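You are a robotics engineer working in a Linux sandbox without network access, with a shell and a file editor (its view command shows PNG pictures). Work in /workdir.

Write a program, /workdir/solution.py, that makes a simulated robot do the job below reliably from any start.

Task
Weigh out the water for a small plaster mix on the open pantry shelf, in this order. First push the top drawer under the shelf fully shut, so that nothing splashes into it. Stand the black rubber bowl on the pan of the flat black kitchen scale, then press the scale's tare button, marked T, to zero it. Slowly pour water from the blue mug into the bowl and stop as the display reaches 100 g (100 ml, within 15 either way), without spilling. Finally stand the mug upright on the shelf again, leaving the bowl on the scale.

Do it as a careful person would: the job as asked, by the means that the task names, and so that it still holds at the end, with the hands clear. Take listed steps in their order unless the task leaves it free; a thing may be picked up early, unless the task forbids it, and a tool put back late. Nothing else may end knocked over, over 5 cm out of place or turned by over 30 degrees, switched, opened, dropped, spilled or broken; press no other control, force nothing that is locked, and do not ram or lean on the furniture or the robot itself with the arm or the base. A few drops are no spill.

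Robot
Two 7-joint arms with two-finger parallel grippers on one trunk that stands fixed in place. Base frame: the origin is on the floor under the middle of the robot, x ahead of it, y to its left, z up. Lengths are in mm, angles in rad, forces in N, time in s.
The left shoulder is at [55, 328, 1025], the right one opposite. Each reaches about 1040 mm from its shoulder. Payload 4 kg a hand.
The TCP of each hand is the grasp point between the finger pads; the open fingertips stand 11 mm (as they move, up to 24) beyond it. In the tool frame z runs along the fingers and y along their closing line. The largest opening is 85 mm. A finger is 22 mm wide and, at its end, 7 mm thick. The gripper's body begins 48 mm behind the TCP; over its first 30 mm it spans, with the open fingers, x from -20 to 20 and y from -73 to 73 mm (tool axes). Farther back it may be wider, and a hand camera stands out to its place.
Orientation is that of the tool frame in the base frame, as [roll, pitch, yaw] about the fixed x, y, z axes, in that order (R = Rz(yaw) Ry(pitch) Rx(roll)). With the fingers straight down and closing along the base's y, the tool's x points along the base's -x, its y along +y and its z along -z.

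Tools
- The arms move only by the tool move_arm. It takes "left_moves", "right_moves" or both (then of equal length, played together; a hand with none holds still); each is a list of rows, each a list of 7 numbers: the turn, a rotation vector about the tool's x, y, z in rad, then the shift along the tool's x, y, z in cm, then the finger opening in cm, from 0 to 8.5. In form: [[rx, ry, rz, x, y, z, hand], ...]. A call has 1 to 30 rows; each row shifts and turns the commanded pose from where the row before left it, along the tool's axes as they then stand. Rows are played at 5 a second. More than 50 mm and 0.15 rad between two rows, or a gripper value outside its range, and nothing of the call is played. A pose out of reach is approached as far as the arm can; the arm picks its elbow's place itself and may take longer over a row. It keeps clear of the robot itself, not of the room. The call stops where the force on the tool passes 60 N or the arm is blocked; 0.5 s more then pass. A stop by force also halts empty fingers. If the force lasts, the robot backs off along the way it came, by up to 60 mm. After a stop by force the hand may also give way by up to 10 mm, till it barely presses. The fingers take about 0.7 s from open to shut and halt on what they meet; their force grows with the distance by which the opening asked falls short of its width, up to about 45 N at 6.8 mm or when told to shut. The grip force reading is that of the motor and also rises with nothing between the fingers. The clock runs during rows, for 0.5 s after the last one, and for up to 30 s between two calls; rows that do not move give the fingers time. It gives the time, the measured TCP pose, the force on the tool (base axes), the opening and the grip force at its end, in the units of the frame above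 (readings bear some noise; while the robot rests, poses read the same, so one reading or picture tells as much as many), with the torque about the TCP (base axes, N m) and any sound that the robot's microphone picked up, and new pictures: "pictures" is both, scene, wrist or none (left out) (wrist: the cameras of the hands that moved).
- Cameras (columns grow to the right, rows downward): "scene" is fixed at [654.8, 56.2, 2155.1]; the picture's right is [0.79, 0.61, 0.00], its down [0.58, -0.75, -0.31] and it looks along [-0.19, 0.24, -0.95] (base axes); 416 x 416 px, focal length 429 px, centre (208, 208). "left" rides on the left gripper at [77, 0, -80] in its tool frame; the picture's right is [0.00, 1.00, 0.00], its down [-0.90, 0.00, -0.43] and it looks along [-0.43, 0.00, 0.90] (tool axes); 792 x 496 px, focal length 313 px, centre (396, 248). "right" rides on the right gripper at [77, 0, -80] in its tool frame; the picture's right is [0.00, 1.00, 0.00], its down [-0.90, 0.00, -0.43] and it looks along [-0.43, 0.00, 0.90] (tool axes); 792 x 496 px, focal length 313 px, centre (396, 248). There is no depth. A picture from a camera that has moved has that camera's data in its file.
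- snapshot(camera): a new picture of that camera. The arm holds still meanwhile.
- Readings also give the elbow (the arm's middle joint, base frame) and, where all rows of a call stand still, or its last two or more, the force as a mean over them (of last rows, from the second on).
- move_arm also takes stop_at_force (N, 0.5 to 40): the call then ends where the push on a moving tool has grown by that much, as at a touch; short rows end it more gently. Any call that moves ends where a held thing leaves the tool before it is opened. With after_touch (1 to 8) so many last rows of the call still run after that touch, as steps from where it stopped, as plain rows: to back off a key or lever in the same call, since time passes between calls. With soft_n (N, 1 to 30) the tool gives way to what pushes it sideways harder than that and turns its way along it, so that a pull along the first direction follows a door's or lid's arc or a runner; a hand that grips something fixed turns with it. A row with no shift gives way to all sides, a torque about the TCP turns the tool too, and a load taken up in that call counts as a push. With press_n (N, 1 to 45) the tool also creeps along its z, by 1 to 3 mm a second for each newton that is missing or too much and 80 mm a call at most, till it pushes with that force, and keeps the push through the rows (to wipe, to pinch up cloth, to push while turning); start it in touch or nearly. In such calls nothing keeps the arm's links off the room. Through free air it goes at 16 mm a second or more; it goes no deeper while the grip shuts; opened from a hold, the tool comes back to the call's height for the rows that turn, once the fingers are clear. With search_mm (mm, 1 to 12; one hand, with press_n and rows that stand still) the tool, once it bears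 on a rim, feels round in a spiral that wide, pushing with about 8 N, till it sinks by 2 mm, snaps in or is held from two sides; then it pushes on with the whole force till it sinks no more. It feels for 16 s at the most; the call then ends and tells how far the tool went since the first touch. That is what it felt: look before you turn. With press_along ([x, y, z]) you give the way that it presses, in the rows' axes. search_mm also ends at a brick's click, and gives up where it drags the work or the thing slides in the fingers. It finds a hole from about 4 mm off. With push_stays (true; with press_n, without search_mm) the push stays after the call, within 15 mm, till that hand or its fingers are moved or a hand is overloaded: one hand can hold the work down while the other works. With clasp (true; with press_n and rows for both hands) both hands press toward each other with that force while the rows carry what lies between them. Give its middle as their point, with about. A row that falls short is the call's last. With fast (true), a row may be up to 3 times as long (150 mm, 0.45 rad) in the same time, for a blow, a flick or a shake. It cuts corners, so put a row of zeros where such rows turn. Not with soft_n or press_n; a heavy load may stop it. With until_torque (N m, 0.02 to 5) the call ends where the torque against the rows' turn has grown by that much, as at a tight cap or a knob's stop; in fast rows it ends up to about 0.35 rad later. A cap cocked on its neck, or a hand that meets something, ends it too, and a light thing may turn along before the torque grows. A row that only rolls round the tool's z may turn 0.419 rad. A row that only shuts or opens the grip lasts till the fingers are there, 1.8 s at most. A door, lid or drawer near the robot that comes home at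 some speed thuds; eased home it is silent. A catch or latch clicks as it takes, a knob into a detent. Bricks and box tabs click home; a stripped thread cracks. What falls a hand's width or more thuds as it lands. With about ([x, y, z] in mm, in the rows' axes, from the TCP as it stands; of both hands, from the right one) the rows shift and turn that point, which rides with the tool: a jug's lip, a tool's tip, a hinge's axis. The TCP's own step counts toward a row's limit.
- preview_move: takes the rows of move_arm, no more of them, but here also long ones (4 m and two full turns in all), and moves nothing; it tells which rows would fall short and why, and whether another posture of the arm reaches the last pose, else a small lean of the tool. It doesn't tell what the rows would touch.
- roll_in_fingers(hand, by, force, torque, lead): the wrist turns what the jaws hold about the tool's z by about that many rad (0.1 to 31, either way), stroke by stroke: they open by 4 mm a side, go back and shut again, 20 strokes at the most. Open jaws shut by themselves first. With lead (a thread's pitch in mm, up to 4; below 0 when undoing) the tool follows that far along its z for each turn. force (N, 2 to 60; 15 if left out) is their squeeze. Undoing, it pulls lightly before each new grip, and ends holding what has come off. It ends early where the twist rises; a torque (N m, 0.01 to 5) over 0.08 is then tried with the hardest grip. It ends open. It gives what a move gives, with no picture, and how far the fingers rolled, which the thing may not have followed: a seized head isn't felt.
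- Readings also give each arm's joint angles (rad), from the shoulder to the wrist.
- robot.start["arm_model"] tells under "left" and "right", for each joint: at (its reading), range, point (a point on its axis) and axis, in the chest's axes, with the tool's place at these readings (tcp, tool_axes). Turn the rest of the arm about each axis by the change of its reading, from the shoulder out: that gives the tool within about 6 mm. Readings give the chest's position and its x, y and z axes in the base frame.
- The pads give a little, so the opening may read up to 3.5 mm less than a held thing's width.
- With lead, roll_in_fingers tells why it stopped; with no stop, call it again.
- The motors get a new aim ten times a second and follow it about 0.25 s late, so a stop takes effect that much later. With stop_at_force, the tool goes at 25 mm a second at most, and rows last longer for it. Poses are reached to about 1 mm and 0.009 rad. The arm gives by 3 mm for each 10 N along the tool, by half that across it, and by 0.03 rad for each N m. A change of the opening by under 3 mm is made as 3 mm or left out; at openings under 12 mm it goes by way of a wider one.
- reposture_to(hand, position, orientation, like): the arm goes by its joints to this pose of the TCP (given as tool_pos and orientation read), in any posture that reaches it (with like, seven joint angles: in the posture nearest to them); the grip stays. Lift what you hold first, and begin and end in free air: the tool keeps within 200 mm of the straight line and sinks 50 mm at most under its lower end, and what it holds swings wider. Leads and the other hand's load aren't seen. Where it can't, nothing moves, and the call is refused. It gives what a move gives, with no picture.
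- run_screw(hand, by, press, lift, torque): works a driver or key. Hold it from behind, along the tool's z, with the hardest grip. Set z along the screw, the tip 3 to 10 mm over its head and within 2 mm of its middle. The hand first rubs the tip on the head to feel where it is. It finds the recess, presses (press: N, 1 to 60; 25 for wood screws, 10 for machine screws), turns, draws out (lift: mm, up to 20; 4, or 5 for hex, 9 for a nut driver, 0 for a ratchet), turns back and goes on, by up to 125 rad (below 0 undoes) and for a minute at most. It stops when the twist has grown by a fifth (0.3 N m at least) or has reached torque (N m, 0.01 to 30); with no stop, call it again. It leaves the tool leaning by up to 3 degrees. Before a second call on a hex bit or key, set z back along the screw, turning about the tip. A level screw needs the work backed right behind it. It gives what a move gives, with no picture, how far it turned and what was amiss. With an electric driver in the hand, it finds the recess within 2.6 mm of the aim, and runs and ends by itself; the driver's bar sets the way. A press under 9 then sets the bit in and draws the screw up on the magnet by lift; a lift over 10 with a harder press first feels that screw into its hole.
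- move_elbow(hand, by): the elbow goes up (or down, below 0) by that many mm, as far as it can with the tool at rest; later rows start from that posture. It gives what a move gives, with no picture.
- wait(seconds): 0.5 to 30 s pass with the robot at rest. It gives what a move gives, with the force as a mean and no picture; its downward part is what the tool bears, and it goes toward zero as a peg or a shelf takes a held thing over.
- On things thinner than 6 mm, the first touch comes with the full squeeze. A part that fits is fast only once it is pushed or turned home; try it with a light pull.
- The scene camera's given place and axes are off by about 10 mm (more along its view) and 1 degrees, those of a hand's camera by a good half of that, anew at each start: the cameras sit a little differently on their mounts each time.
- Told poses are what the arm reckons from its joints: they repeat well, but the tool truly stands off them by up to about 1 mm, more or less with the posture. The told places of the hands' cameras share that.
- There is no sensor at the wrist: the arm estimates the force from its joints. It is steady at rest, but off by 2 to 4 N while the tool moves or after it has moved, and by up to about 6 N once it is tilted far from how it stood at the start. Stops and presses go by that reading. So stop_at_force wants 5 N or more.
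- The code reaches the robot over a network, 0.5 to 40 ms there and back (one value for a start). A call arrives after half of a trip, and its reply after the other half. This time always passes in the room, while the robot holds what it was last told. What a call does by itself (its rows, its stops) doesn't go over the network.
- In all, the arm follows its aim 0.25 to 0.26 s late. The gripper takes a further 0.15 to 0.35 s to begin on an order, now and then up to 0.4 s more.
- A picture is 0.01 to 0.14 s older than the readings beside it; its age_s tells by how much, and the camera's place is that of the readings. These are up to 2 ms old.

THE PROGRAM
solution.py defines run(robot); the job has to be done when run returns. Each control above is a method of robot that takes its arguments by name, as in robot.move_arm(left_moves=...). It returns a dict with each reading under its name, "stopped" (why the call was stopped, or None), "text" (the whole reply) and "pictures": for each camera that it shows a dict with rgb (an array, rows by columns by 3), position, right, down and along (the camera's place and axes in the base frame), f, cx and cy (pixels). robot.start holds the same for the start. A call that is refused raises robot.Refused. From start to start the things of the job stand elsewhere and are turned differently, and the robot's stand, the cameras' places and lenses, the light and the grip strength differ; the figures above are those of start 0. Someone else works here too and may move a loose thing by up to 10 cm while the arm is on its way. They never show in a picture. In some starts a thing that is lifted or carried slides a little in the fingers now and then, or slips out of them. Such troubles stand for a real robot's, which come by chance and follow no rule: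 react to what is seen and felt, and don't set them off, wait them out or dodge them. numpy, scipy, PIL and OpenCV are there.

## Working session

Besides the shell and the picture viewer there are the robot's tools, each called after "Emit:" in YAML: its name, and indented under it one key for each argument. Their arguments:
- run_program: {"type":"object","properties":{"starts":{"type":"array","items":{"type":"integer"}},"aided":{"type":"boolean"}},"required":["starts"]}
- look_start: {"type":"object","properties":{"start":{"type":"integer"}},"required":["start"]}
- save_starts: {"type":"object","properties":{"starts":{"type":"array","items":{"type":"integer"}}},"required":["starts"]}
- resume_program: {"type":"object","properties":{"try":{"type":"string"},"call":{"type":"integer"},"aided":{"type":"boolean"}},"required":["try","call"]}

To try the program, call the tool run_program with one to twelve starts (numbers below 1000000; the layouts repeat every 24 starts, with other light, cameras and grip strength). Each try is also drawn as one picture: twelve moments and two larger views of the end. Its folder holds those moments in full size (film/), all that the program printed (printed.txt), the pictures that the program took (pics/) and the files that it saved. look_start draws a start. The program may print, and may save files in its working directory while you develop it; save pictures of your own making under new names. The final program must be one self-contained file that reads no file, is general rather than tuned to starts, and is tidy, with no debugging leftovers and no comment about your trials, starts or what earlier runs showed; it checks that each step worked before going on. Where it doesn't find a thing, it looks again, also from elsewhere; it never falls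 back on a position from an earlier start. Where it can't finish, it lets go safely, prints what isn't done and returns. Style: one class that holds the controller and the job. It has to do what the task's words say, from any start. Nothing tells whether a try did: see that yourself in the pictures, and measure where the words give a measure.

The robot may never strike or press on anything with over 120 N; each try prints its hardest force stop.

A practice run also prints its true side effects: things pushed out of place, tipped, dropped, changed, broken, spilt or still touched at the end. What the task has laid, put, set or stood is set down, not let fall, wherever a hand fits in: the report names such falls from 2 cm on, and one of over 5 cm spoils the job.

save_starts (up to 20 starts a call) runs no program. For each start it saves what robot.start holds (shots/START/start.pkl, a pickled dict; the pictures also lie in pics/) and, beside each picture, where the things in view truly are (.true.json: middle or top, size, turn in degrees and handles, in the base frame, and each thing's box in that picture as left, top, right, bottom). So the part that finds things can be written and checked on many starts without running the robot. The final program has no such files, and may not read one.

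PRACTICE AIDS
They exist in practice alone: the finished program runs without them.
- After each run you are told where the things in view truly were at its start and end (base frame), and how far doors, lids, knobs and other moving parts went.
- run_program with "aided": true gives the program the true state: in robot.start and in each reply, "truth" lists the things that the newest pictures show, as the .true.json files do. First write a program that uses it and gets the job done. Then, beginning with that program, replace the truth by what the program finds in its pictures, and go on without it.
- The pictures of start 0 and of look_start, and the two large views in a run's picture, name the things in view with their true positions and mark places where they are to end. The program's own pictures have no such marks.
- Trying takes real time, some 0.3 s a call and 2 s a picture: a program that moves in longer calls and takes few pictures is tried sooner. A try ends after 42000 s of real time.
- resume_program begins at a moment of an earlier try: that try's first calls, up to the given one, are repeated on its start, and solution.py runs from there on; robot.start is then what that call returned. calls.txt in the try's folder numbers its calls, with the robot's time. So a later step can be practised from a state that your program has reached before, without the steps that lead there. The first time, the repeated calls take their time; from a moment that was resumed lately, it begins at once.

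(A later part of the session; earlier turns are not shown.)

```bash
cd /workdir; cat dev/job.py; cat dev/tail.py
```

```text
    # ---- Ways for the steps of the job ----

    def park_ways(self, hand):
        """Poses back toward the hand's own shoulder and out to its side."""
        side = 1 if hand == "left" else -1
        swivel, reach, height, dip = choices(np.arange(0, 100, 15) * DEG * side, (420, 500), (1250, 1330),
                                             (30 * DEG, 55 * DEG))
        shoulder = np.multiply(self.robot.start["arm_model"][hand]["point"][1], (1, 1, 0))
        ways = chain(frame(shoulder) @ about(Z, swivel) @ along(X, reach) @ along(Z, height) @ aim(0, dip))
        cost = self.hand_cost(hand, ways, WIDE, walls=50, things=40) + np.abs(np.abs(swivel) - 35 * DEG)
        return ways, cost + 3 * np.exp(-self.gap("things", place_of(ways[:, 0]), hand) / 100)

    def lookout_ways(self, hand):
        """Poses whose camera sees the whole shelf and the floor before the drawer."""
        across, out, height, veer = choices(np.arange(-300, 301, 75), (-450, -400, -350), (340, 400, 460),
                                            np.arange(-30, 31, 15) * DEG)
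        eyes = self.things["bay"] @ frame(np.transpose([across, out, height])) @ aim(np.pi / 2 + veer, 58 * DEG)
        ways = chain(eyes @ about(Y, CAMERA_DIP) @ frame(-place_of(CAMERA)))
        cost = np.abs(across + 100 * (1 if hand == "left" else -1)) / 150 + np.abs(out + 400) / 100 + np.abs(veer)
        return ways, cost + np.abs(height - 400) / 100 + self.hand_cost(hand, ways, WIDE, walls=30)

    def drawer_ways(self, hand):
        """Pushes on the drawer's top rail with shut fingers: ready, at the rail, shut."""
        bay = self.things["bay"]
        across, slant, dip, roll = choices(np.arange(-240, 241, 60), np.arange(-45, 46, 15) * DEG,
                                           np.array([5, 15, 25]) * DEG, np.array([-90, 0, 90]) * DEG)
        tool = bay @ along(X, across) @ along(Z, RAIL_MIDDLE) @ aim(np.pi / 2 + slant, dip, roll)
        tool = tool @ along(Z, -self.fingertip(0) + 2)
        inward = bay[:3, 1]
        corners = carry(tool, [(x, y, self.fingertip(0) - 1) for x in (-10, 10) for y in (-6.5, 6.5)])
        lead = corners[np.arange(len(tool)), np.argmax(corners @ inward, 1)] - place_of(bay)
        tool = along(Z, 0.7 * (RAIL_MIDDLE - lead[:, 2])) @ along(inward, -lead @ inward) @ tool
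        ways = chain(*[along(inward, depth) @ tool for depth in (self.rail - 35, RAIL_SHUT)])
        cost = self.hand_cost(hand, ways, 0, drawer=None) + np.abs(across) / 300 + np.abs(slant) + 0.3 * np.abs(roll)
        return ways, cost + self.hand_cost(hand, ways[:, :1], WIDE, things=2, drawer=10)

    def approach(self, poses, grip):
        """Ways to grips at these poses: from above the things, to just before the vessel, to the grip."""
        before = along(Z, grip.up) @ poses @ along(Z, -grip.back)
        return chain(self.lifted(before @ along(Z, -45)), before, poses)

    def pinches(self, hand, name):
        """Grips on a vessel's rim, one finger inside, with their costs."""
        vessel = self.things[name]
        foot, rim, height, _ = WALLS[name]
        veer, dip, side = choices(np.arange(-60, 61, 15) * DEG, np.arange(30, 81, 10) * DEG, (-1, 1))
        lean = np.arctan((rim - foot) / height)
        poses = (vessel @ about(Z, self.bearing(hand, vessel) + veer - heading_of(vessel[:3, 0])) @ along(Y, side * rim)
                 @ along(Z, height) @ about(X, -side * lean) @ along(Z, -10) @ aim(0, dip) @ along(Z, -8))
        ways = self.approach(poses, PINCH)
        cost = self.hand_cost(hand, fill(ways, 10), PINCH.opening, **{name: 1.5, "handle": 4})
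        return ways, cost + self.overreach(hand, ways) + 0.3 * np.abs(veer) + np.maximum(0, 55 * DEG - dip) * 2

    def clasps(self, hand):
        """Grips round the mug's body, with their costs."""
        mug = self.things["mug"]
        veer, dip, height = choices(np.arange(-78, 79, 6) * DEG, np.arange(10, 61, 10) * DEG, (50, 60, 70))
        poses = frame(place_of(mug)) @ along(Z, height) @ aim(self.bearing(hand, mug) + veer, dip)
        ways = self.approach(poses, CLASP)
        cost = self.hand_cost(hand, ways, WIDE, mug=1.5, handle=4, walls=6) + self.overreach(hand, ways)
        return ways, cost + 0.3 * np.abs(veer) + (height - 50) / 40

    def move_ways(self, hand, name, grip, ends, efforts):
        """Ways that take a vessel, carry it low to one of the ends and leave it there.

        Also returns their costs and their ends.
        """
        vessel = self.things[name]
        grips, cost = self.pinches(hand, name) if grip is PINCH else self.clasps(hand)
        pick, goal = np.int32(choices(np.argsort(cost)[:24], range(len(ends))))
        start, end = np.tile(vessel, (len(pick), 1, 1)), ends[goal]
        level = np.maximum(vessel[2, 3], end[:, 2, 3]) + 15
        load = chain(start, along(Z, level - vessel[2, 3]) @ start, along(Z, level - end[:, 2, 3]) @ end, end)
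        tools = load @ (np.linalg.inv(vessel) @ grips[pick, -1])[:, None]
        tools = chain(tools, self.approach(tools[:, -1], grip)[:, 1::-1])
        cost = cost[pick] + efforts[goal] + self.overreach(hand, tools)
        alive = np.isfinite(cost)
        if alive.any():
            cost[alive] += self.hand_cost(hand, tools[alive], grip.opening, **self.own(name)) / 2
            cost[alive] += self.load_cost(hand, load[alive, 1:3], name, walls=-5, scale=3) / 2
        return chain(grips[pick], tools[:, 1:]), cost, end

    def bowl_ways(self, hand):
        """Ways that stand the bowl in the middle of the pan."""
        bowl, pan = self.things["bowl"], self.things["scale"] @ frame(PAN)
        turn = heading_of(bowl[:3, 0]) + self.bearing(hand, pan) - self.bearing(hand, bowl)
        ends = frame(place_of(pan)) @ about(Z, turn + np.arange(-45, 46, 15) * DEG)
        return self.move_ways(hand, "bowl", PINCH, ends, np.zeros(len(ends)))

    def tare_ways(self, hand):
        """Presses on the button with the lowest edge of the shut fingers: above, near, down."""
        button = frame(carry(self.things["scale"], [BUTTON])[0])
        veer, dip = choices(np.arange(-45, 46, 15) * DEG, np.arange(25, 81, 10) * DEG)
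        press = button @ aim(self.bearing(hand, button) + veer, dip) @ frame((9, 0, 1 - self.fingertip(0)))
        ways = chain(self.lifted(press @ along(Z, -40)), along(Z, 15) @ press, along(Z, -4) @ press)
        cost = self.hand_cost(hand, ways, 0, scale=None) + 0.3 * np.abs(veer) + np.abs(dip - 60 * DEG)
        return ways, cost

    def mug_ways(self, hand, grip):
        """Ways that stand the mug beside the scale with its handle slanting away from the robot."""
        mug, scale = self.things["mug"], self.things["scale"]
        across, depth, turn = choices((-260, -190, 190, 260), (-130, -40), np.arange(0, 360, 20) * DEG)
        beside = carry(np.linalg.inv(self.things["bay"]), [place_of(scale)])[0, 0]
        ends = self.things["bay"] @ along(X, np.clip(beside + across, -400, 400)) @ along(Y, depth) @ about(Z, turn)
        slant = np.abs((heading_of(ends[:, :3, 0]) - self.bearing("left", ends) + np.pi) % (2 * np.pi) - np.pi)
        effort = distance(ends, mug) / 150 + 2 * np.abs(slant - 55 * DEG)
        effort += np.linalg.norm(turn_of(np.linalg.inv(mug) @ ends), axis=1)
        effort += self.load_cost(hand, chain(ends), "mug", scale=35, walls=50)
        best = np.argsort(effort)[:60]
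        return self.move_ways(hand, "mug", grip, ends[best], effort[best])

    def pour_poses(self, hold, aside, heading, tilts):
        """The mug's poses over the bowl at each tilt, as low as it and the hand can go.

        hold is the tool in the mug's frame; the lip that pours lies aside of the tool's line, and
        the tool keeps its heading throughout. Slow water clings to the mug's side, so that side
        stays over the bowl from lip to foot. Also returns the lip's heights over the bowl's rim.
        """
        _, radius, height, _ = WALLS["mug"]
        lip = heading_of(hold[:, :3, 2]) + aside
        tilted = about(Y, tilts) @ (frame((-radius, 0, -height)) @ about(Z, -lip))[:, None]
        facing = heading[:, None] - heading_of((tilted @ hold[:, None])[..., :3, 2])
        poses = about(Z, facing) @ along(X, np.interp(tilts / DEG, *LIP_PAST_MIDDLE)) @ tilted
        hand, mug = self.hand_balls(2 * radius)[:-3], self.vessel_balls("mug")
        centres = np.concatenate([carry(poses @ hold[:, None], hand[:, :3]), carry(poses, mug[:, :3])], 2)
        radii = np.r_[hand[:, 3], mug[:, 3]]
        _, rim, depth, _ = WALLS["bowl"]
        outside = np.hypot(centres[..., 0], centres[..., 1]) - rim
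        floor = 9 - np.clip(np.abs(outside) - radii - 9, 0, np.where(outside > 0, depth - 5, DEEPEST_DIP))
        rise = (floor + radii - centres[..., 2]).max(2)
        return frame(place_of(self.things["bowl"])) @ along(Z, depth + rise) @ poses, rise

    def pour_ways(self, hand):
        """Ways that clasp the mug, bring it over the bowl and tilt it, with their costs and settings."""
        mug = self.things["mug"]
        clasps, cost = self.clasps(hand)
        ranks = np.linspace(0, 1, 16) ** 1.5 * max(0, np.isfinite(cost).sum() - 1) * 0.9
        pick, aside, veer = choices(np.argsort(cost)[np.unique(np.int32(ranks))], ASIDES, np.arange(-45, 46, 15) * DEG)
        pick = np.int32(pick)
        hold = np.linalg.inv(mug) @ clasps[pick, -1]
        free = np.cos(heading_of(hold[:, :3, 2]) + aside) < np.cos(55 * DEG)
        heading = self.bearing(hand, self.things["bowl"]) + veer
        tilts = np.array([0, 20, 40, 55, 70, 80]) * DEG
        poses, rise = self.pour_poses(hold, aside, heading, tilts)
        start = np.tile(mug, (len(pick), 1, 1))
        load = chain(start, along(Z, poses[:, 0, 2, 3] - mug[2, 3]) @ start, poses)
        tools = load @ hold[:, None]
        cost = cost[pick] + self.overreach(hand, tools) + rise[:, 3:].mean(1) / 15 + 0.3 * np.abs(veer)
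        cost += np.where(free, np.maximum(0, np.abs(aside) - 30 * DEG) * 8, np.inf)
        cost += max(0, mug[1, 3] if hand == "right" else -mug[1, 3]) / 50
        alive = np.isfinite(cost)
        if alive.any():
            cost[alive] += self.hand_cost(hand, tools[alive, 1:], 78, **self.own("mug"), bowl=4, walls=4) / 2
            cost[alive] += self.load_cost(hand, load[alive, 1:], "mug", bowl=2, walls=0) / 2
        return chain(clasps[pick], tools[:, 1:]), cost, aside, heading

    def carry_ways(self, hand, goal):
        """Ways that carry the held mug low as far as they can, and only then rise to a pose over the bowl."""
        rise = along(Z, goal[2, 3] - self.load_pose()[2, 3])
        highs = fill(np.array([[rise @ self.load_pose(), goal]]), 20)[0]
        load = chain(np.tile(self.load_pose(), (len(highs), 1, 1)), np.linalg.inv(rise) @ highs, highs,
                     np.tile(goal, (len(highs), 1, 1)))
        cost = self.hand_cost(hand, load @ self.load.hold, 78, **self.own("mug"), walls=4, shelf=2)
        cost += self.load_cost(hand, load, "mug", bowl=6, walls=0) + distance(highs, goal) / 30
        return load @ self.load.hold, cost

    def watch_ways(self, hand, busy, from_here):
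        """Ways to poses whose camera sees the display, and the bowl above it, past the balls of the busy arm."""
        display = self.things["scale"] @ frame(DISPLAY)
        veer, dip, away, above = choices(np.arange(-90, 91, 15) * DEG, np.arange(30, 71, 10) * DEG,
                                         (190, 230, 280, 350, 430), np.array([-14, -4, 6, 16]) * DEG)
        eyes = frame(place_of(display)) @ aim(self.bearing(hand, display) + veer, dip) @ along(Z, -away)
        tools = eyes @ about(Y, CAMERA_DIP - above) @ frame(-place_of(CAMERA))
        ways = chain(np.tile(self.command[hand], (len(tools), 1, 1)) if from_here else self.lifted(tools), tools)
        bowl = carry(np.linalg.inv(tools @ CAMERA), carry(self.things["bowl"], [Z * WALLS["bowl"][2]]))[:, 0]
        cost = self.hand_cost(hand, ways, WIDE, robot=None) + self.overreach(hand, ways)
        cost += away / np.sqrt(np.sin(dip)) / 100 + np.clip(np.arctan2(-bowl[:, 1], bowl[:, 2]) / DEG - 20, 0, 20) / 6
        alive = np.flatnonzero(np.isfinite(cost))
        balls = self.hand_balls(WIDE)
        centres = carry(fill(ways, 80, 0.4)[alive], balls[:, :3])
        spare = (ball_gap(np.float32(centres), busy) - balls[:, 3]).min((1, 2)) - 35
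        corners = carry(display, [(x, y, 0) for x in (-30, 0, 30) for y in (-12, 12)])[:, None]
        sight = corners + (place_of(eyes)[alive, None, None] - corners) * np.linspace(0.05, 1, 20)[:, None]
        seen = np.minimum(ball_gap(np.float32(sight), busy), self.gap("bowl", sight, hand)).min((1, 2))
        cost[alive] += 2 * np.exp(-np.abs(spare) / 25) + 2 * np.exp(-np.abs(seen) / 10)
        cost[alive[(spare < 0) | (seen < 0)]] = np.inf
        return ways, cost, away


# ======== DEV ========
import time as _t, pickle as _p, traceback as _tb
np.set_printoptions(precision=1, suppress=True, linewidth=220)
_T0 = _t.time(); _TRUTH = {}; _N = [0]; _W = WaterWeigher
def _log(w, *a):
    with open('log.txt', 'a') as f: f.write(f"[{_t.time()-_T0:5.0f}|{w.state['time']:5.1f}] " + ' '.join(map(str, a)) + '\n')
def _true(): 
    try: return _things(_TRUTH, frame)
    except Exception: return {}
def _err(w, name):
    T = _true()
    if name not in T or name not in w.things: return ''
    d = place_of(w.things[name]) - place_of(T[name]); y = np.degrees((heading_of(w.things[name][:3, 0]) - heading_of(T[name][:3, 0]) + np.pi) % (2 * np.pi) - np.pi)
    if 'bay' in T: d = d @ T['bay'][:3, :3]
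    return f'err {d}' + (f' {y:.1f}deg' if name != 'bowl' else '')
def _rel(w, pose): return (np.linalg.inv(w.things['bay']) @ pose)[:3, 3] if 'bay' in w.things else pose[:3, 3]
def _wrap(name, after=None, before=None):
    f = getattr(_W, name)
    def g(self, *a, **k):
        if before: before(self, *a, **k)
        r = f(self, *a, **k)
        if after: after(self, r, *a, **k)
        return r
    setattr(_W, name, g)
class _Tap:
    def __init__(s, r): s.r = r; s.start = r.start; s.Refused = r.Refused; s.note(r.start)
    def note(s, r):
        for t in r.get('truth') or []: _TRUTH[t['name']] = t
        return r
    def __getattr__(s, n): return lambda **k: s.note(getattr(s.r, n)(**k))
def _view(w, v, camera, picture):
    _N[0] += 1; v.n = _N[0]
    st = {k: x for k, x in w.state.items() if k not in ('pictures', 'truth')}
    pic = dict(picture); pic['rgb'] = cv2.imencode('.png', np.ascontiguousarray(picture['rgb']))[1]
    _p.dump(dict(camera=camera, picture=pic, state=st, things=dict(w.things), mount=dict(w.mount), truth=dict(_TRUTH), load=w.load and {k: x for k, x in vars(w.load).items()}, rail=w.rail, model=w.robot.start['arm_model']), open(f'view{v.n:03d}.pkl', 'wb'))
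_wrap('view', _view)
_S = {}
_wrap('search', lambda w, r, v, name, poses: _S.__setitem__(name, _S.get(name, ()) + (round(float(r[1]), 2),)))
_wrap('align', lambda w, r, v, name, *a, **k: _S.__setitem__({'rim': 'bowl'}.get(name, name) + 'q', round(float(r[1]), 2)))
_wrap('locate', lambda w, r, v, name, *a: (lambda t: (r or not a or a[0] != 0.5) and _log(w, t, _rel(w, w.things[name]) if r else '', _err(w, name) if r else ''))(f'  v{v.n} {v.camera} {name} {r} {_S.pop(name, None)} q{_S.pop(name + "q", None)}'))
def _fb(w, r, v):
    T = _true(); d = None
    if r is not None and 'bay' in T: d = np.linalg.inv(T['bay']) @ r; d = np.r_[d[:3, 3], np.degrees(turn_of(d))]
    _log(w, f'  v{v.n} {v.camera} bay', _S.pop('bay', None), _S.pop('bayq', None), d)
_wrap('find_bay', _fb)
_wrap('bound_drawer', lambda w, r, v: w.shut or _log(w, f'  v{v.n} rail', w.rail))
_wrap('seek_on_scale', lambda w, r, *a: _S.__setitem__('bowl', _S.get('bowl', ()) + ('E', round(float(r[1]), 2))))
_wrap('calibrate', lambda w, r, v: _log(w, '  mount', v.camera, place_of(w.mount[v.camera]), np.degrees(turn_of(w.mount[v.camera])), _S.pop('padsq', None)))
_wrap('read', lambda w, r, v, *a: _log(w, f'  v{v.n} READ', r, _S.pop('display', None), f'tilt {np.degrees(w.tilt()):.1f}' if w.load else ''))
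def _feel(w, r, hand, goal, force, step=4):
    s = w.state; _log(w, '  feel', hand, force, r, _rel(w, w.pose(hand)), 'to go', np.linalg.norm(place_of(goal) - place_of(w.pose(hand))).round(1), 'F', s[hand + '_ft_force'], [l for l in s['text'].split('\n') if 'heard' in l])
_wrap('feel', _feel)
_wrap('grip', lambda w, r, hand, o: o or _log(w, '  grip', hand, r, w.state[hand + '_grip_force']))
def _choose(w, r, f, *a, **k):
    f = getattr(f, 'func', f)
    if f.__name__ == 'park_ways' or (r is None and f.__name__ == 'watch_ways'): return
    if r is None: return _log(w, 'PLAN', f.__name__, None)
    T = r.way[min(2, len(r.way) - 1)]; z = T[:3, 2]
    _log(w, 'PLAN', f.__name__, r.hand, f'{r.cost:.1f}', _rel(w, T), f"veer {np.degrees((heading_of(z) - w.bearing(r.hand, T) + np.pi) % (2 * np.pi) - np.pi):.0f} dip {np.degrees(np.arcsin(-z[2])):.0f}", [round(np.degrees(s)) for s in r.settings if np.ndim(s) == 0])
_wrap('choose', _choose)
def _gauge(w, r, *a):
    d = _S['hold'] @ np.linalg.inv(w.load.hold); e = ''
    if 'mug' in _TRUTH:
        m = w.pose(w.load.hand) @ np.linalg.inv(w.load.hold); e = carry(m, [(19, 0, 47.5)])[0] - _TRUTH['mug']['centre'], _TRUTH['mug']['tilt'], round(np.degrees(np.arccos(min(1, m[2, 2]))), 1)
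    _log(w, f'  v{_N[0]} gauge', _S.pop('mugq', None), place_of(d), np.degrees(turn_of(d)), 'w', w.state[w.load.hand + '_grip_width'], e)
_wrap('gauge', _gauge, lambda w, *a: _S.__setitem__('hold', w.load.hold))
for _n in ('shut_drawer', 'place_bowl', 'tare', 'pour', 'put_back', 'survey', 'measure_bay'):
    _wrap(_n, None, lambda w, n=_n: _log(w, '==', n))
_wrap('attempt', lambda w, r, *a: r or _log(w, 'SETBACK in', [f.__name__ for f in a]))
def _play(w, r, hand, steps, **k):
    h = [l for l in w.state['text'].split('\n') if 'heard' in l]
    if h and not k: _log(w, '  HEARD', h)
_wrap('play', _play)
def run(robot):
    w = _W(_Tap(robot))
    #HOOK
    w.run(); _log(w, 'END', 'setbacks', w.setbacks)
def _nopour(w):
    def stop(eye):
        w.weigh(eye, 0); w.poured = True; raise RuntimeError('dev stop')
    w.trickle = stop
```

```bash
cd /workdir; cat dev/seq.py
```

```text
    # ---- Handling things ----

    def reach(self, plan, what):
        """Brings the hand to the beginning of a plan's way."""
        if plan is None:
            raise RuntimeError(f"no way to {what}")
        self.swing(plan.hand, plan.track[0])
        self.go(plan.hand, plan.way[0])

    def park(self, hand):
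        """Takes an arm out of the other's way and out of the fixed camera's sight of the shelf."""
        plan = self.choose(self.park_ways, [hand], keep=30)
        if plan is None:
            raise RuntimeError(f"no place to park the {hand} arm")
        self.swing(hand, plan.track[0])
        self.parked.add(hand)

    def close_in(self, plan, ways_for, name, opening, point=(0, 0, 0), suits=None):
        """Brings the hand to just before a point on a thing, following it if it is moved meanwhile."""
        self.reach(plan, f"the {name}")
        hand = plan.hand
        self.grip(hand, opening)
        for _ in range(3):
            self.inspect(hand, name)
            plan = self.choose(ways_for, [hand], from_here=True, suits=suits)
            if plan is None:
                break
            self.go(hand, plan.way[0])
            self.exits[hand] = plan.way[:1]
            if self.feel(hand, plan.way[1], 12, step=10):
                break
            before = self.things[name]
            self.inspect(hand, name)
            shift = carry(self.things[name], [point])[0] - carry(before, [point])[0]
            if np.linalg.norm(shift) < 9 and np.linalg.norm(turn_of(np.linalg.inv(before) @ self.things[name])) < 0.2:
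                plan.way[1:4] = frame(shift) @ plan.way[1:4]
                self.go(hand, plan.way[1])
                self.exits[hand] = plan.way[1::-1]
                return plan
            self.go(hand, *self.exits.pop(hand))
        raise RuntimeError(f"can't close in on the {name} from here")

    def take(self, plan, name, grip):
        """Goes on to the plan's grip and shuts the fingers on the vessel."""
        hand, home = plan.hand, self.things[name]
        if self.feel(hand, plan.way[2], 10, step=8):
            raise RuntimeError(f"the fingers ran against the {name}")
        if not grip.least < self.grip(hand, 0) < grip.most:
            self.grip(hand, grip.opening)
            raise RuntimeError(f"the fingers missed the {name}")
        hold = np.linalg.inv(home) @ plan.way[2]
        self.load = SimpleNamespace(hand=hand, name=name, grip=grip, hold=hold, trail=[home], headroom=0.0)
        self.seen_from[name] = 600.0

    def load_pose(self):
        return self.command[self.load.hand] @ np.linalg.inv(self.load.hold)

    def move_load(self, *poses, step=12.0):
        """Takes the held vessel through poses of its own."""
        self.go(self.load.hand, *(np.array(poses) @ self.load.hold), step=step, turn=0.05)
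        self.things[self.load.name] = poses[-1]

    def lift_load(self, *poses):
        """Lifts the held vessel gently and carries it on, noting the way back."""
        for pose in poses:
            self.move_load(pose, step=5.0 if len(self.load.trail) == 1 else 12.0)
            self.load.trail.append(pose)

    def gauge(self):
        """Sees how the mug lies in the fingers. Returns how far it has slid."""
        load = self.load
        tool, slides = self.pose(load.hand), np.arange(-14, 15, 2)
        view = self.look(load.hand, settle=False)
        before = tool @ np.linalg.inv(load.hold)
        poses = tool @ shifts(slides, [0], slides) @ np.linalg.inv(load.hold)
        scores = self.match(view, self.feature(view, "mug"), "mug", poses, 1.5) - distance(poses, before) / 130
        mug, share = self.align(view, "mug", poses[scores.argmax()], (4, 2, 4, 0, 0, 0), tool, reach=4)
        if share < 0.15:
            return 0.0
        load.hold = np.linalg.inv(mug) @ tool
        return distance(mug, before)

    def set_down(self, spot):
        """Lowers the held vessel till it stands, lets go, and sees that it is there."""
        hand, name, grip = self.load.hand, self.load.name, self.load.grip
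        self.move_load(along(Z, 15) @ spot)
        goal = along(Z, -30) @ spot @ self.load.hold
        for _ in range(4):
            height = self.load_pose()[2, 3]
            if not self.feel(hand, goal, 6, step=3) or self.load_pose()[2, 3] < spot[2, 3] + 4:
                break
            if height - self.load_pose()[2, 3] < 1.5:
                break
        self.things[name] = self.settled(name, self.load_pose()[None])[0]
        self.load = None
        self.exits[hand] = self.approach(self.command[hand][None], grip)[0, 1::-1]
        self.grip(hand, grip.opening)
        self.back_off(hand)
        self.inspect(hand, name)

    def put_back(self):
        """Stands the held vessel where it was taken from."""
        load = self.load
        if self.state[load.hand + "_grip_width"] < load.grip.least:
            self.load, self.exits[load.hand] = None, ()
            return
        if load.grip is CLASP and self.tilt() > 10 * DEG:
            self.tilt_to(0.0, 2 * DEG)
        if self.other(load.hand) in self.exits:
            self.back_off(self.other(load.hand))
        for pose in load.trail[:0:-1]:
            self.move_load(pose)
            if load.grip is CLASP:
                self.gauge()
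        self.set_down(load.trail[0])

    def back_off(self, hand):
        """Leaves the way the hand came, or straight up, and opens it."""
        exits = self.exits.pop(hand, ())
        self.go(hand, *(exits if len(exits) else [self.lifted(self.command[hand])]), step=15)
        if self.opening[hand] != WIDE:
            self.grip(hand, WIDE)

    def withdraw(self):
        """Puts back whatever is held and parks both hands."""
        if self.load:
            self.put_back()
        busy = [hand for hand in HANDS if hand not in self.parked]
        for hand in busy:
            self.back_off(hand)
        for hand in busy:
            self.park(hand)

    # ---- Finding the things ----

    def look_round(self):
        """Views of the whole shelf from the hands."""
        views = []
        for hand in HANDS:
            plan = self.choose(self.lookout_ways, [hand])
            if plan:
                self.reach(plan, "a lookout")
                views.append(self.look(hand))
                self.park(hand)
        return views

    def look_down(self):
        """A view from the fixed camera, whose place is corrected by where it sees the bay."""
        view = self.look("scene")
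        bay = self.find_bay(view)
        if bay is not None:
            self.remount(view, bay, self.things["bay"])
        return view

    def get_bearings(self):
        """Calibrates the hands' cameras and finds the bay roughly."""
        views = {camera: self.view(camera, picture) for camera, picture in self.state["pictures"].items()}
        bay = self.find_bay(views["scene"])
        for hand in HANDS:
            self.calibrate(views[hand])
        for hand in HANDS:
            self.go(hand, self.lifted(self.command[hand], 50))
            if bay is None:
                self.go(hand, along(Z, 150) @ self.command[hand] @ about(Y, -35 * DEG))
                bay = self.find_bay(self.look(hand))
        if bay is None:
            raise RuntimeError("the pantry shelf is not to be seen")
        self.things["bay"] = upright(bay)

    def measure_bay(self):
        """Places the bay exactly, and sees how far the drawer may stand out."""
        views = self.look_round()
        bays = [bay for bay in map(self.find_bay, views) if bay is not None]
        if not bays:
            raise RuntimeError("the hands don't see the pantry shelf")
        self.things["bay"], self.wall_doubt = upright(np.mean(bays, 0)), 0.0
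        for view in views + [self.look_down()]:
            self.bound_drawer(view)

    def survey(self):
        """Finds the loose things from the fixed camera, and from the hands those that don't show there."""
        view = self.look_down()
        self.missing = {name for name in LOOSE if not self.locate(view, name, 0.2 if name == "mug" else 0.4, np.inf)}
        for view in self.look_round() if self.missing else ():
            self.missing -= {name for name in LOOSE if name in self.missing and self.locate(view, name, 0.4, np.inf)}
        if self.missing:
            raise RuntimeError("not to be found: " + ", ".join(self.missing))

    # ---- The steps of the job ----

    def shut_drawer(self):
        """Pushes the drawer till it clicks home or takes a firm push there. Its stop also places the bay."""
        plan = self.choose(self.drawer_ways)
        self.reach(plan, "the drawer")
        hand, (ready, home), inward = plan.hand, plan.way, self.things["bay"][:3, 1]
        self.grip(hand, 0)
        self.exits[hand] = [ready]
        for force in (12, 12, 20, 20, 30, 40, 40, 40):
            stopped = self.feel(hand, along(inward, 38) @ home, force, step=5)
            short = (place_of(home) - place_of(self.pose(hand))) @ inward
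            if not stopped:
                raise RuntimeError("the fingers missed the drawer")
            if short < 23 and (self.clicked or force == 40):
                self.shut, self.rail = True, RAIL_SHUT
                self.things["bay"] = along(inward, -short) @ self.things["bay"]
                return
        raise RuntimeError("the drawer does not go in")

    def bowl_on_pan(self, slack=0.0):
        """Whether the bowl stands near the pan's middle; with water in it, it is moved less readily."""
        return distance(self.things["bowl"], self.things["scale"] @ frame(PAN)) < (30 if self.grams else 16) + slack

    def place_bowl(self):
        """Takes the bowl by its rim and stands it on the pan."""
        plan = self.close_in(self.choose(self.bowl_ways), self.bowl_ways, "bowl", PINCH.opening)
        if self.bowl_on_pan():
            return
        self.take(plan, "bowl", PINCH)
        self.tared = self.grams > 0
        self.lift_load(*(plan.way[3:5] @ np.linalg.inv(self.load.hold)))
        self.locate(self.look(plan.hand), "scale")
        self.set_down(frame(carry(self.things["scale"], [PAN])[0], turn_of(plan.settings[0])))

    def tare(self):
        """Presses the button no harder than it takes to click, and reads the display."""
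        plan = self.close_in(self.choose(self.tare_ways), self.tare_ways, "scale", 0, BUTTON)
        if not self.bowl_on_pan(slack=5):
            return
        for force in (8, 14, 22, 40):
            self.feel(plan.hand, along(Z, -0.3 * force) @ plan.way[2], force, step=2)
            clicked = self.clicked
            self.go(plan.hand, plan.way[1])
            if clicked:
                break
        self.back_off(plan.hand)
        grams = self.read(self.inspect(plan.hand, "scale"))
        self.tared = clicked if grams is None else grams == 0
        if not self.tared:
            raise RuntimeError("the scale is not zeroed")

    def plan_watch(self, plan, from_here=False):
        """A plan for the free hand to see the display all through a pour, or None.

        from_here is for when the mug is over the bowl and no longer needs room to get there.
        """
        way = plan.way[None, 4 if from_here else 3:]
        track = self.postures(plan.hand, way, from_here)[1][0] if from_here else plan.track
        home = self.load.trail[0] if self.load else self.things["mug"]
        mugs = fill(way)[0, ::2] @ np.linalg.inv(plan.way[2]) @ home
        middles = carry(mugs, [(0, 0, 25), (0, 0, 70), (55, 0, 55)]).reshape(-1, 3)
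        busy = np.vstack([self.body_balls(plan.hand, track[::3]),
                          np.column_stack([middles, np.tile([48, 48, 30], len(mugs))])])
        ways_for = partial(self.watch_ways, busy=busy, from_here=from_here)
        return self.choose(ways_for, [self.other(plan.hand)], from_here, keep=40)

    def plan_pour(self):
        return self.choose(self.pour_ways, suits=self.plan_watch)

    def eases_pouring(self, plan):
        """Whether the mug can be poured from once a plan has moved it."""
        mug, self.things["mug"] = self.things["mug"], plan.settings[0]
        pour = self.plan_pour()
        self.things["mug"] = mug
        return pour is not None

    def shift_mug(self):
        """Stands the mug elsewhere, turned so that it can be taken for pouring."""
        for grip in (CLASP, PINCH):
            ways_for = partial(self.mug_ways, grip=grip)
            plan = self.choose(ways_for)
            if plan:
                break
        plan = self.close_in(plan, ways_for, "mug", grip.opening, suits=self.eases_pouring)
        self.take(plan, "mug", grip)
        self.lift_load(*(plan.way[3:5] @ np.linalg.inv(self.load.hold)))
        self.set_down(plan.settings[0])

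    def weigh(self, eye, likely):
        """Reads the display. If the mug has slid or the figure jumps, it may lean on the bowl and is raised first."""
        for retry in range(3):
            grams = self.read(self.look(eye, settle=False), likely)
            jumped = not retry and (grams is None or abs(grams - likely) >= 30)
            if self.gauge() > 5 or jumped:
                self.load.headroom = min(self.load.headroom + 10, 20)
                self.tilt_to(self.tilt(), 2 * DEG)
                self.locate(self.look(eye, settle=False), "bowl", 0.5)
            elif grams is not None:
                return grams
        raise RuntimeError("the display can't be read")

    def tilt(self):
        """How far the held mug leans from upright."""
        return np.arccos(min(1, self.load_pose()[2, 2]))

    def tilt_to(self, tilt, pace):
        """Tilts the mug over the bowl, by at most this angle in each row."""
        load = self.load
        tilts = np.linspace(self.tilt(), tilt, int(abs(tilt - self.tilt()) / pace) + 2)[1:]
        poses = self.pour_poses(load.hold[None], load.aside, load.heading[None], tilts)[0][0]
        self.move_load(*(along(Z, load.headroom) @ poses))

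    def trickle(self, eye):
        """Tilts the mug step by step, each step worth fewer grams, till the display reaches the mark."""
        while self.grams < TARGET_GRAMS:
            tilt = self.tilt()
            self.dry = tilt > 95 * DEG
            if self.dry:
                raise RuntimeError("the mug has run dry")
            grams_per_rad = min((WALLS["mug"][1] - WALLS["mug"][3]) ** 3 * np.pi / 1000 / np.cos(tilt) ** 2, 370)
            more = np.clip(0.6 * (TARGET_GRAMS - self.grams) + 2, 6, 17) / grams_per_rad
            self.tilt_to(tilt + more, more / 3.5)
            self.grams = max(self.grams, self.weigh(eye, self.grams + more * grams_per_rad * (self.grams > 0)))

    def bring_over(self, plan):
        """Carries the mug from the shelf to just above where the plan begins to tilt it."""
        home = self.load.trail[0]
        goal = along(Z, 15) @ plan.way[4] @ np.linalg.inv(plan.way[2]) @ home
        self.lift_load(along(Z, 15) @ home)
        self.gauge()
        low = self.choose(partial(self.carry_ways, goal=goal), [plan.hand], from_here=True)
        poses = low.way[1:] @ np.linalg.inv(self.load.hold) if low else [upright(home, goal[2, 3]), goal]
        for pose in poses:
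            self.lift_load(pose)
            self.gauge()

    def check_scale(self, eye):
        """Sees that the bowl is on the pan and that the display shows no more than what was poured."""
        grams = self.read(self.inspect(eye, "scale"), self.grams)
        if grams is None or not self.bowl_on_pan(slack=5):
            raise RuntimeError("the scale is not ready for pouring")
        if grams and not self.grams:
            self.tared = False
            raise RuntimeError("the scale is not zeroed")
        self.grams = grams

    def pour(self):
        """Pours with one hand while the other's camera watches the display. Ends holding the mug."""
        plan = self.plan_pour()
        if plan is None:
            return self.shift_mug()
        plan = self.close_in(plan, self.pour_ways, "mug", WIDE, suits=self.plan_watch)
        self.take(plan, "mug", CLASP)
        self.load.aside, self.load.heading = plan.settings
        watch = self.plan_watch(plan)
        self.reach(watch, "watch the display")
        eye = watch.hand
        self.go(eye, watch.way[1])
        self.exits[eye] = watch.way[:1]
        self.check_scale(eye)
        if self.grams < ENOUGH_GRAMS:
            self.bring_over(plan)
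            closer = self.plan_watch(plan, from_here=True) if watch.settings[0] > 300 else None
            if closer:
                self.exits[eye] = watch.way[::-1]
                self.go(eye, closer.way[1], step=20)
            self.check_scale(eye)
            self.tilt_to(12 * DEG, 2 * DEG)
        while self.grams < ENOUGH_GRAMS:
            self.trickle(eye)
            self.tilt_to(self.tilt() - 14 * DEG, 2 * DEG)
            self.state = self.robot.wait(seconds=2)
            self.grams = self.weigh(eye, self.grams)
        self.poured = True

    def undone(self):
        """The steps that remain, in their order."""
        placed = not self.missing & {"bowl", "scale"} and self.bowl_on_pan()
        stands = not self.load and "mug" not in self.missing and not on_scale(self.things["mug"])
        steps = [(self.shut, "shut the drawer", self.shut_drawer),
                 (placed, "stand the bowl on the scale", self.place_bowl),
                 (self.tared, "tare the scale", self.tare),
                 (self.poured, "pour 100 g of water", self.pour),
                 (stands, "stand the mug on the shelf", self.shift_mug)]
        return {what: step for done, what, step in steps if not done}

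    def attempt(self, *actions):
        """Does the actions in turn. Tells whether all went well."""
        try:
            for action in actions:
                action()
        except (RuntimeError, self.robot.Refused) as error:
            print("setback:", error)
            self.setbacks += 1
            return False
        return True

    def run(self):
        """Round by round: clears the hands, looks at the shelf and does the first step that remains."""
        if self.attempt(self.get_bearings):
            for _ in range(ROUNDS):
                if self.wall_doubt and not self.attempt(self.withdraw, self.measure_bay):
                    continue
                if self.attempt(self.withdraw, self.survey):
                    steps = list(self.undone().values())
                    if not steps or self.dry:
                        break
                    self.attempt(steps[0])
            self.attempt(self.withdraw)
        for what in self.undone():
            print("not done:", what)
        print(f"the display last showed {self.grams} g")


def run(robot):
    WaterWeigher(robot).run()
```

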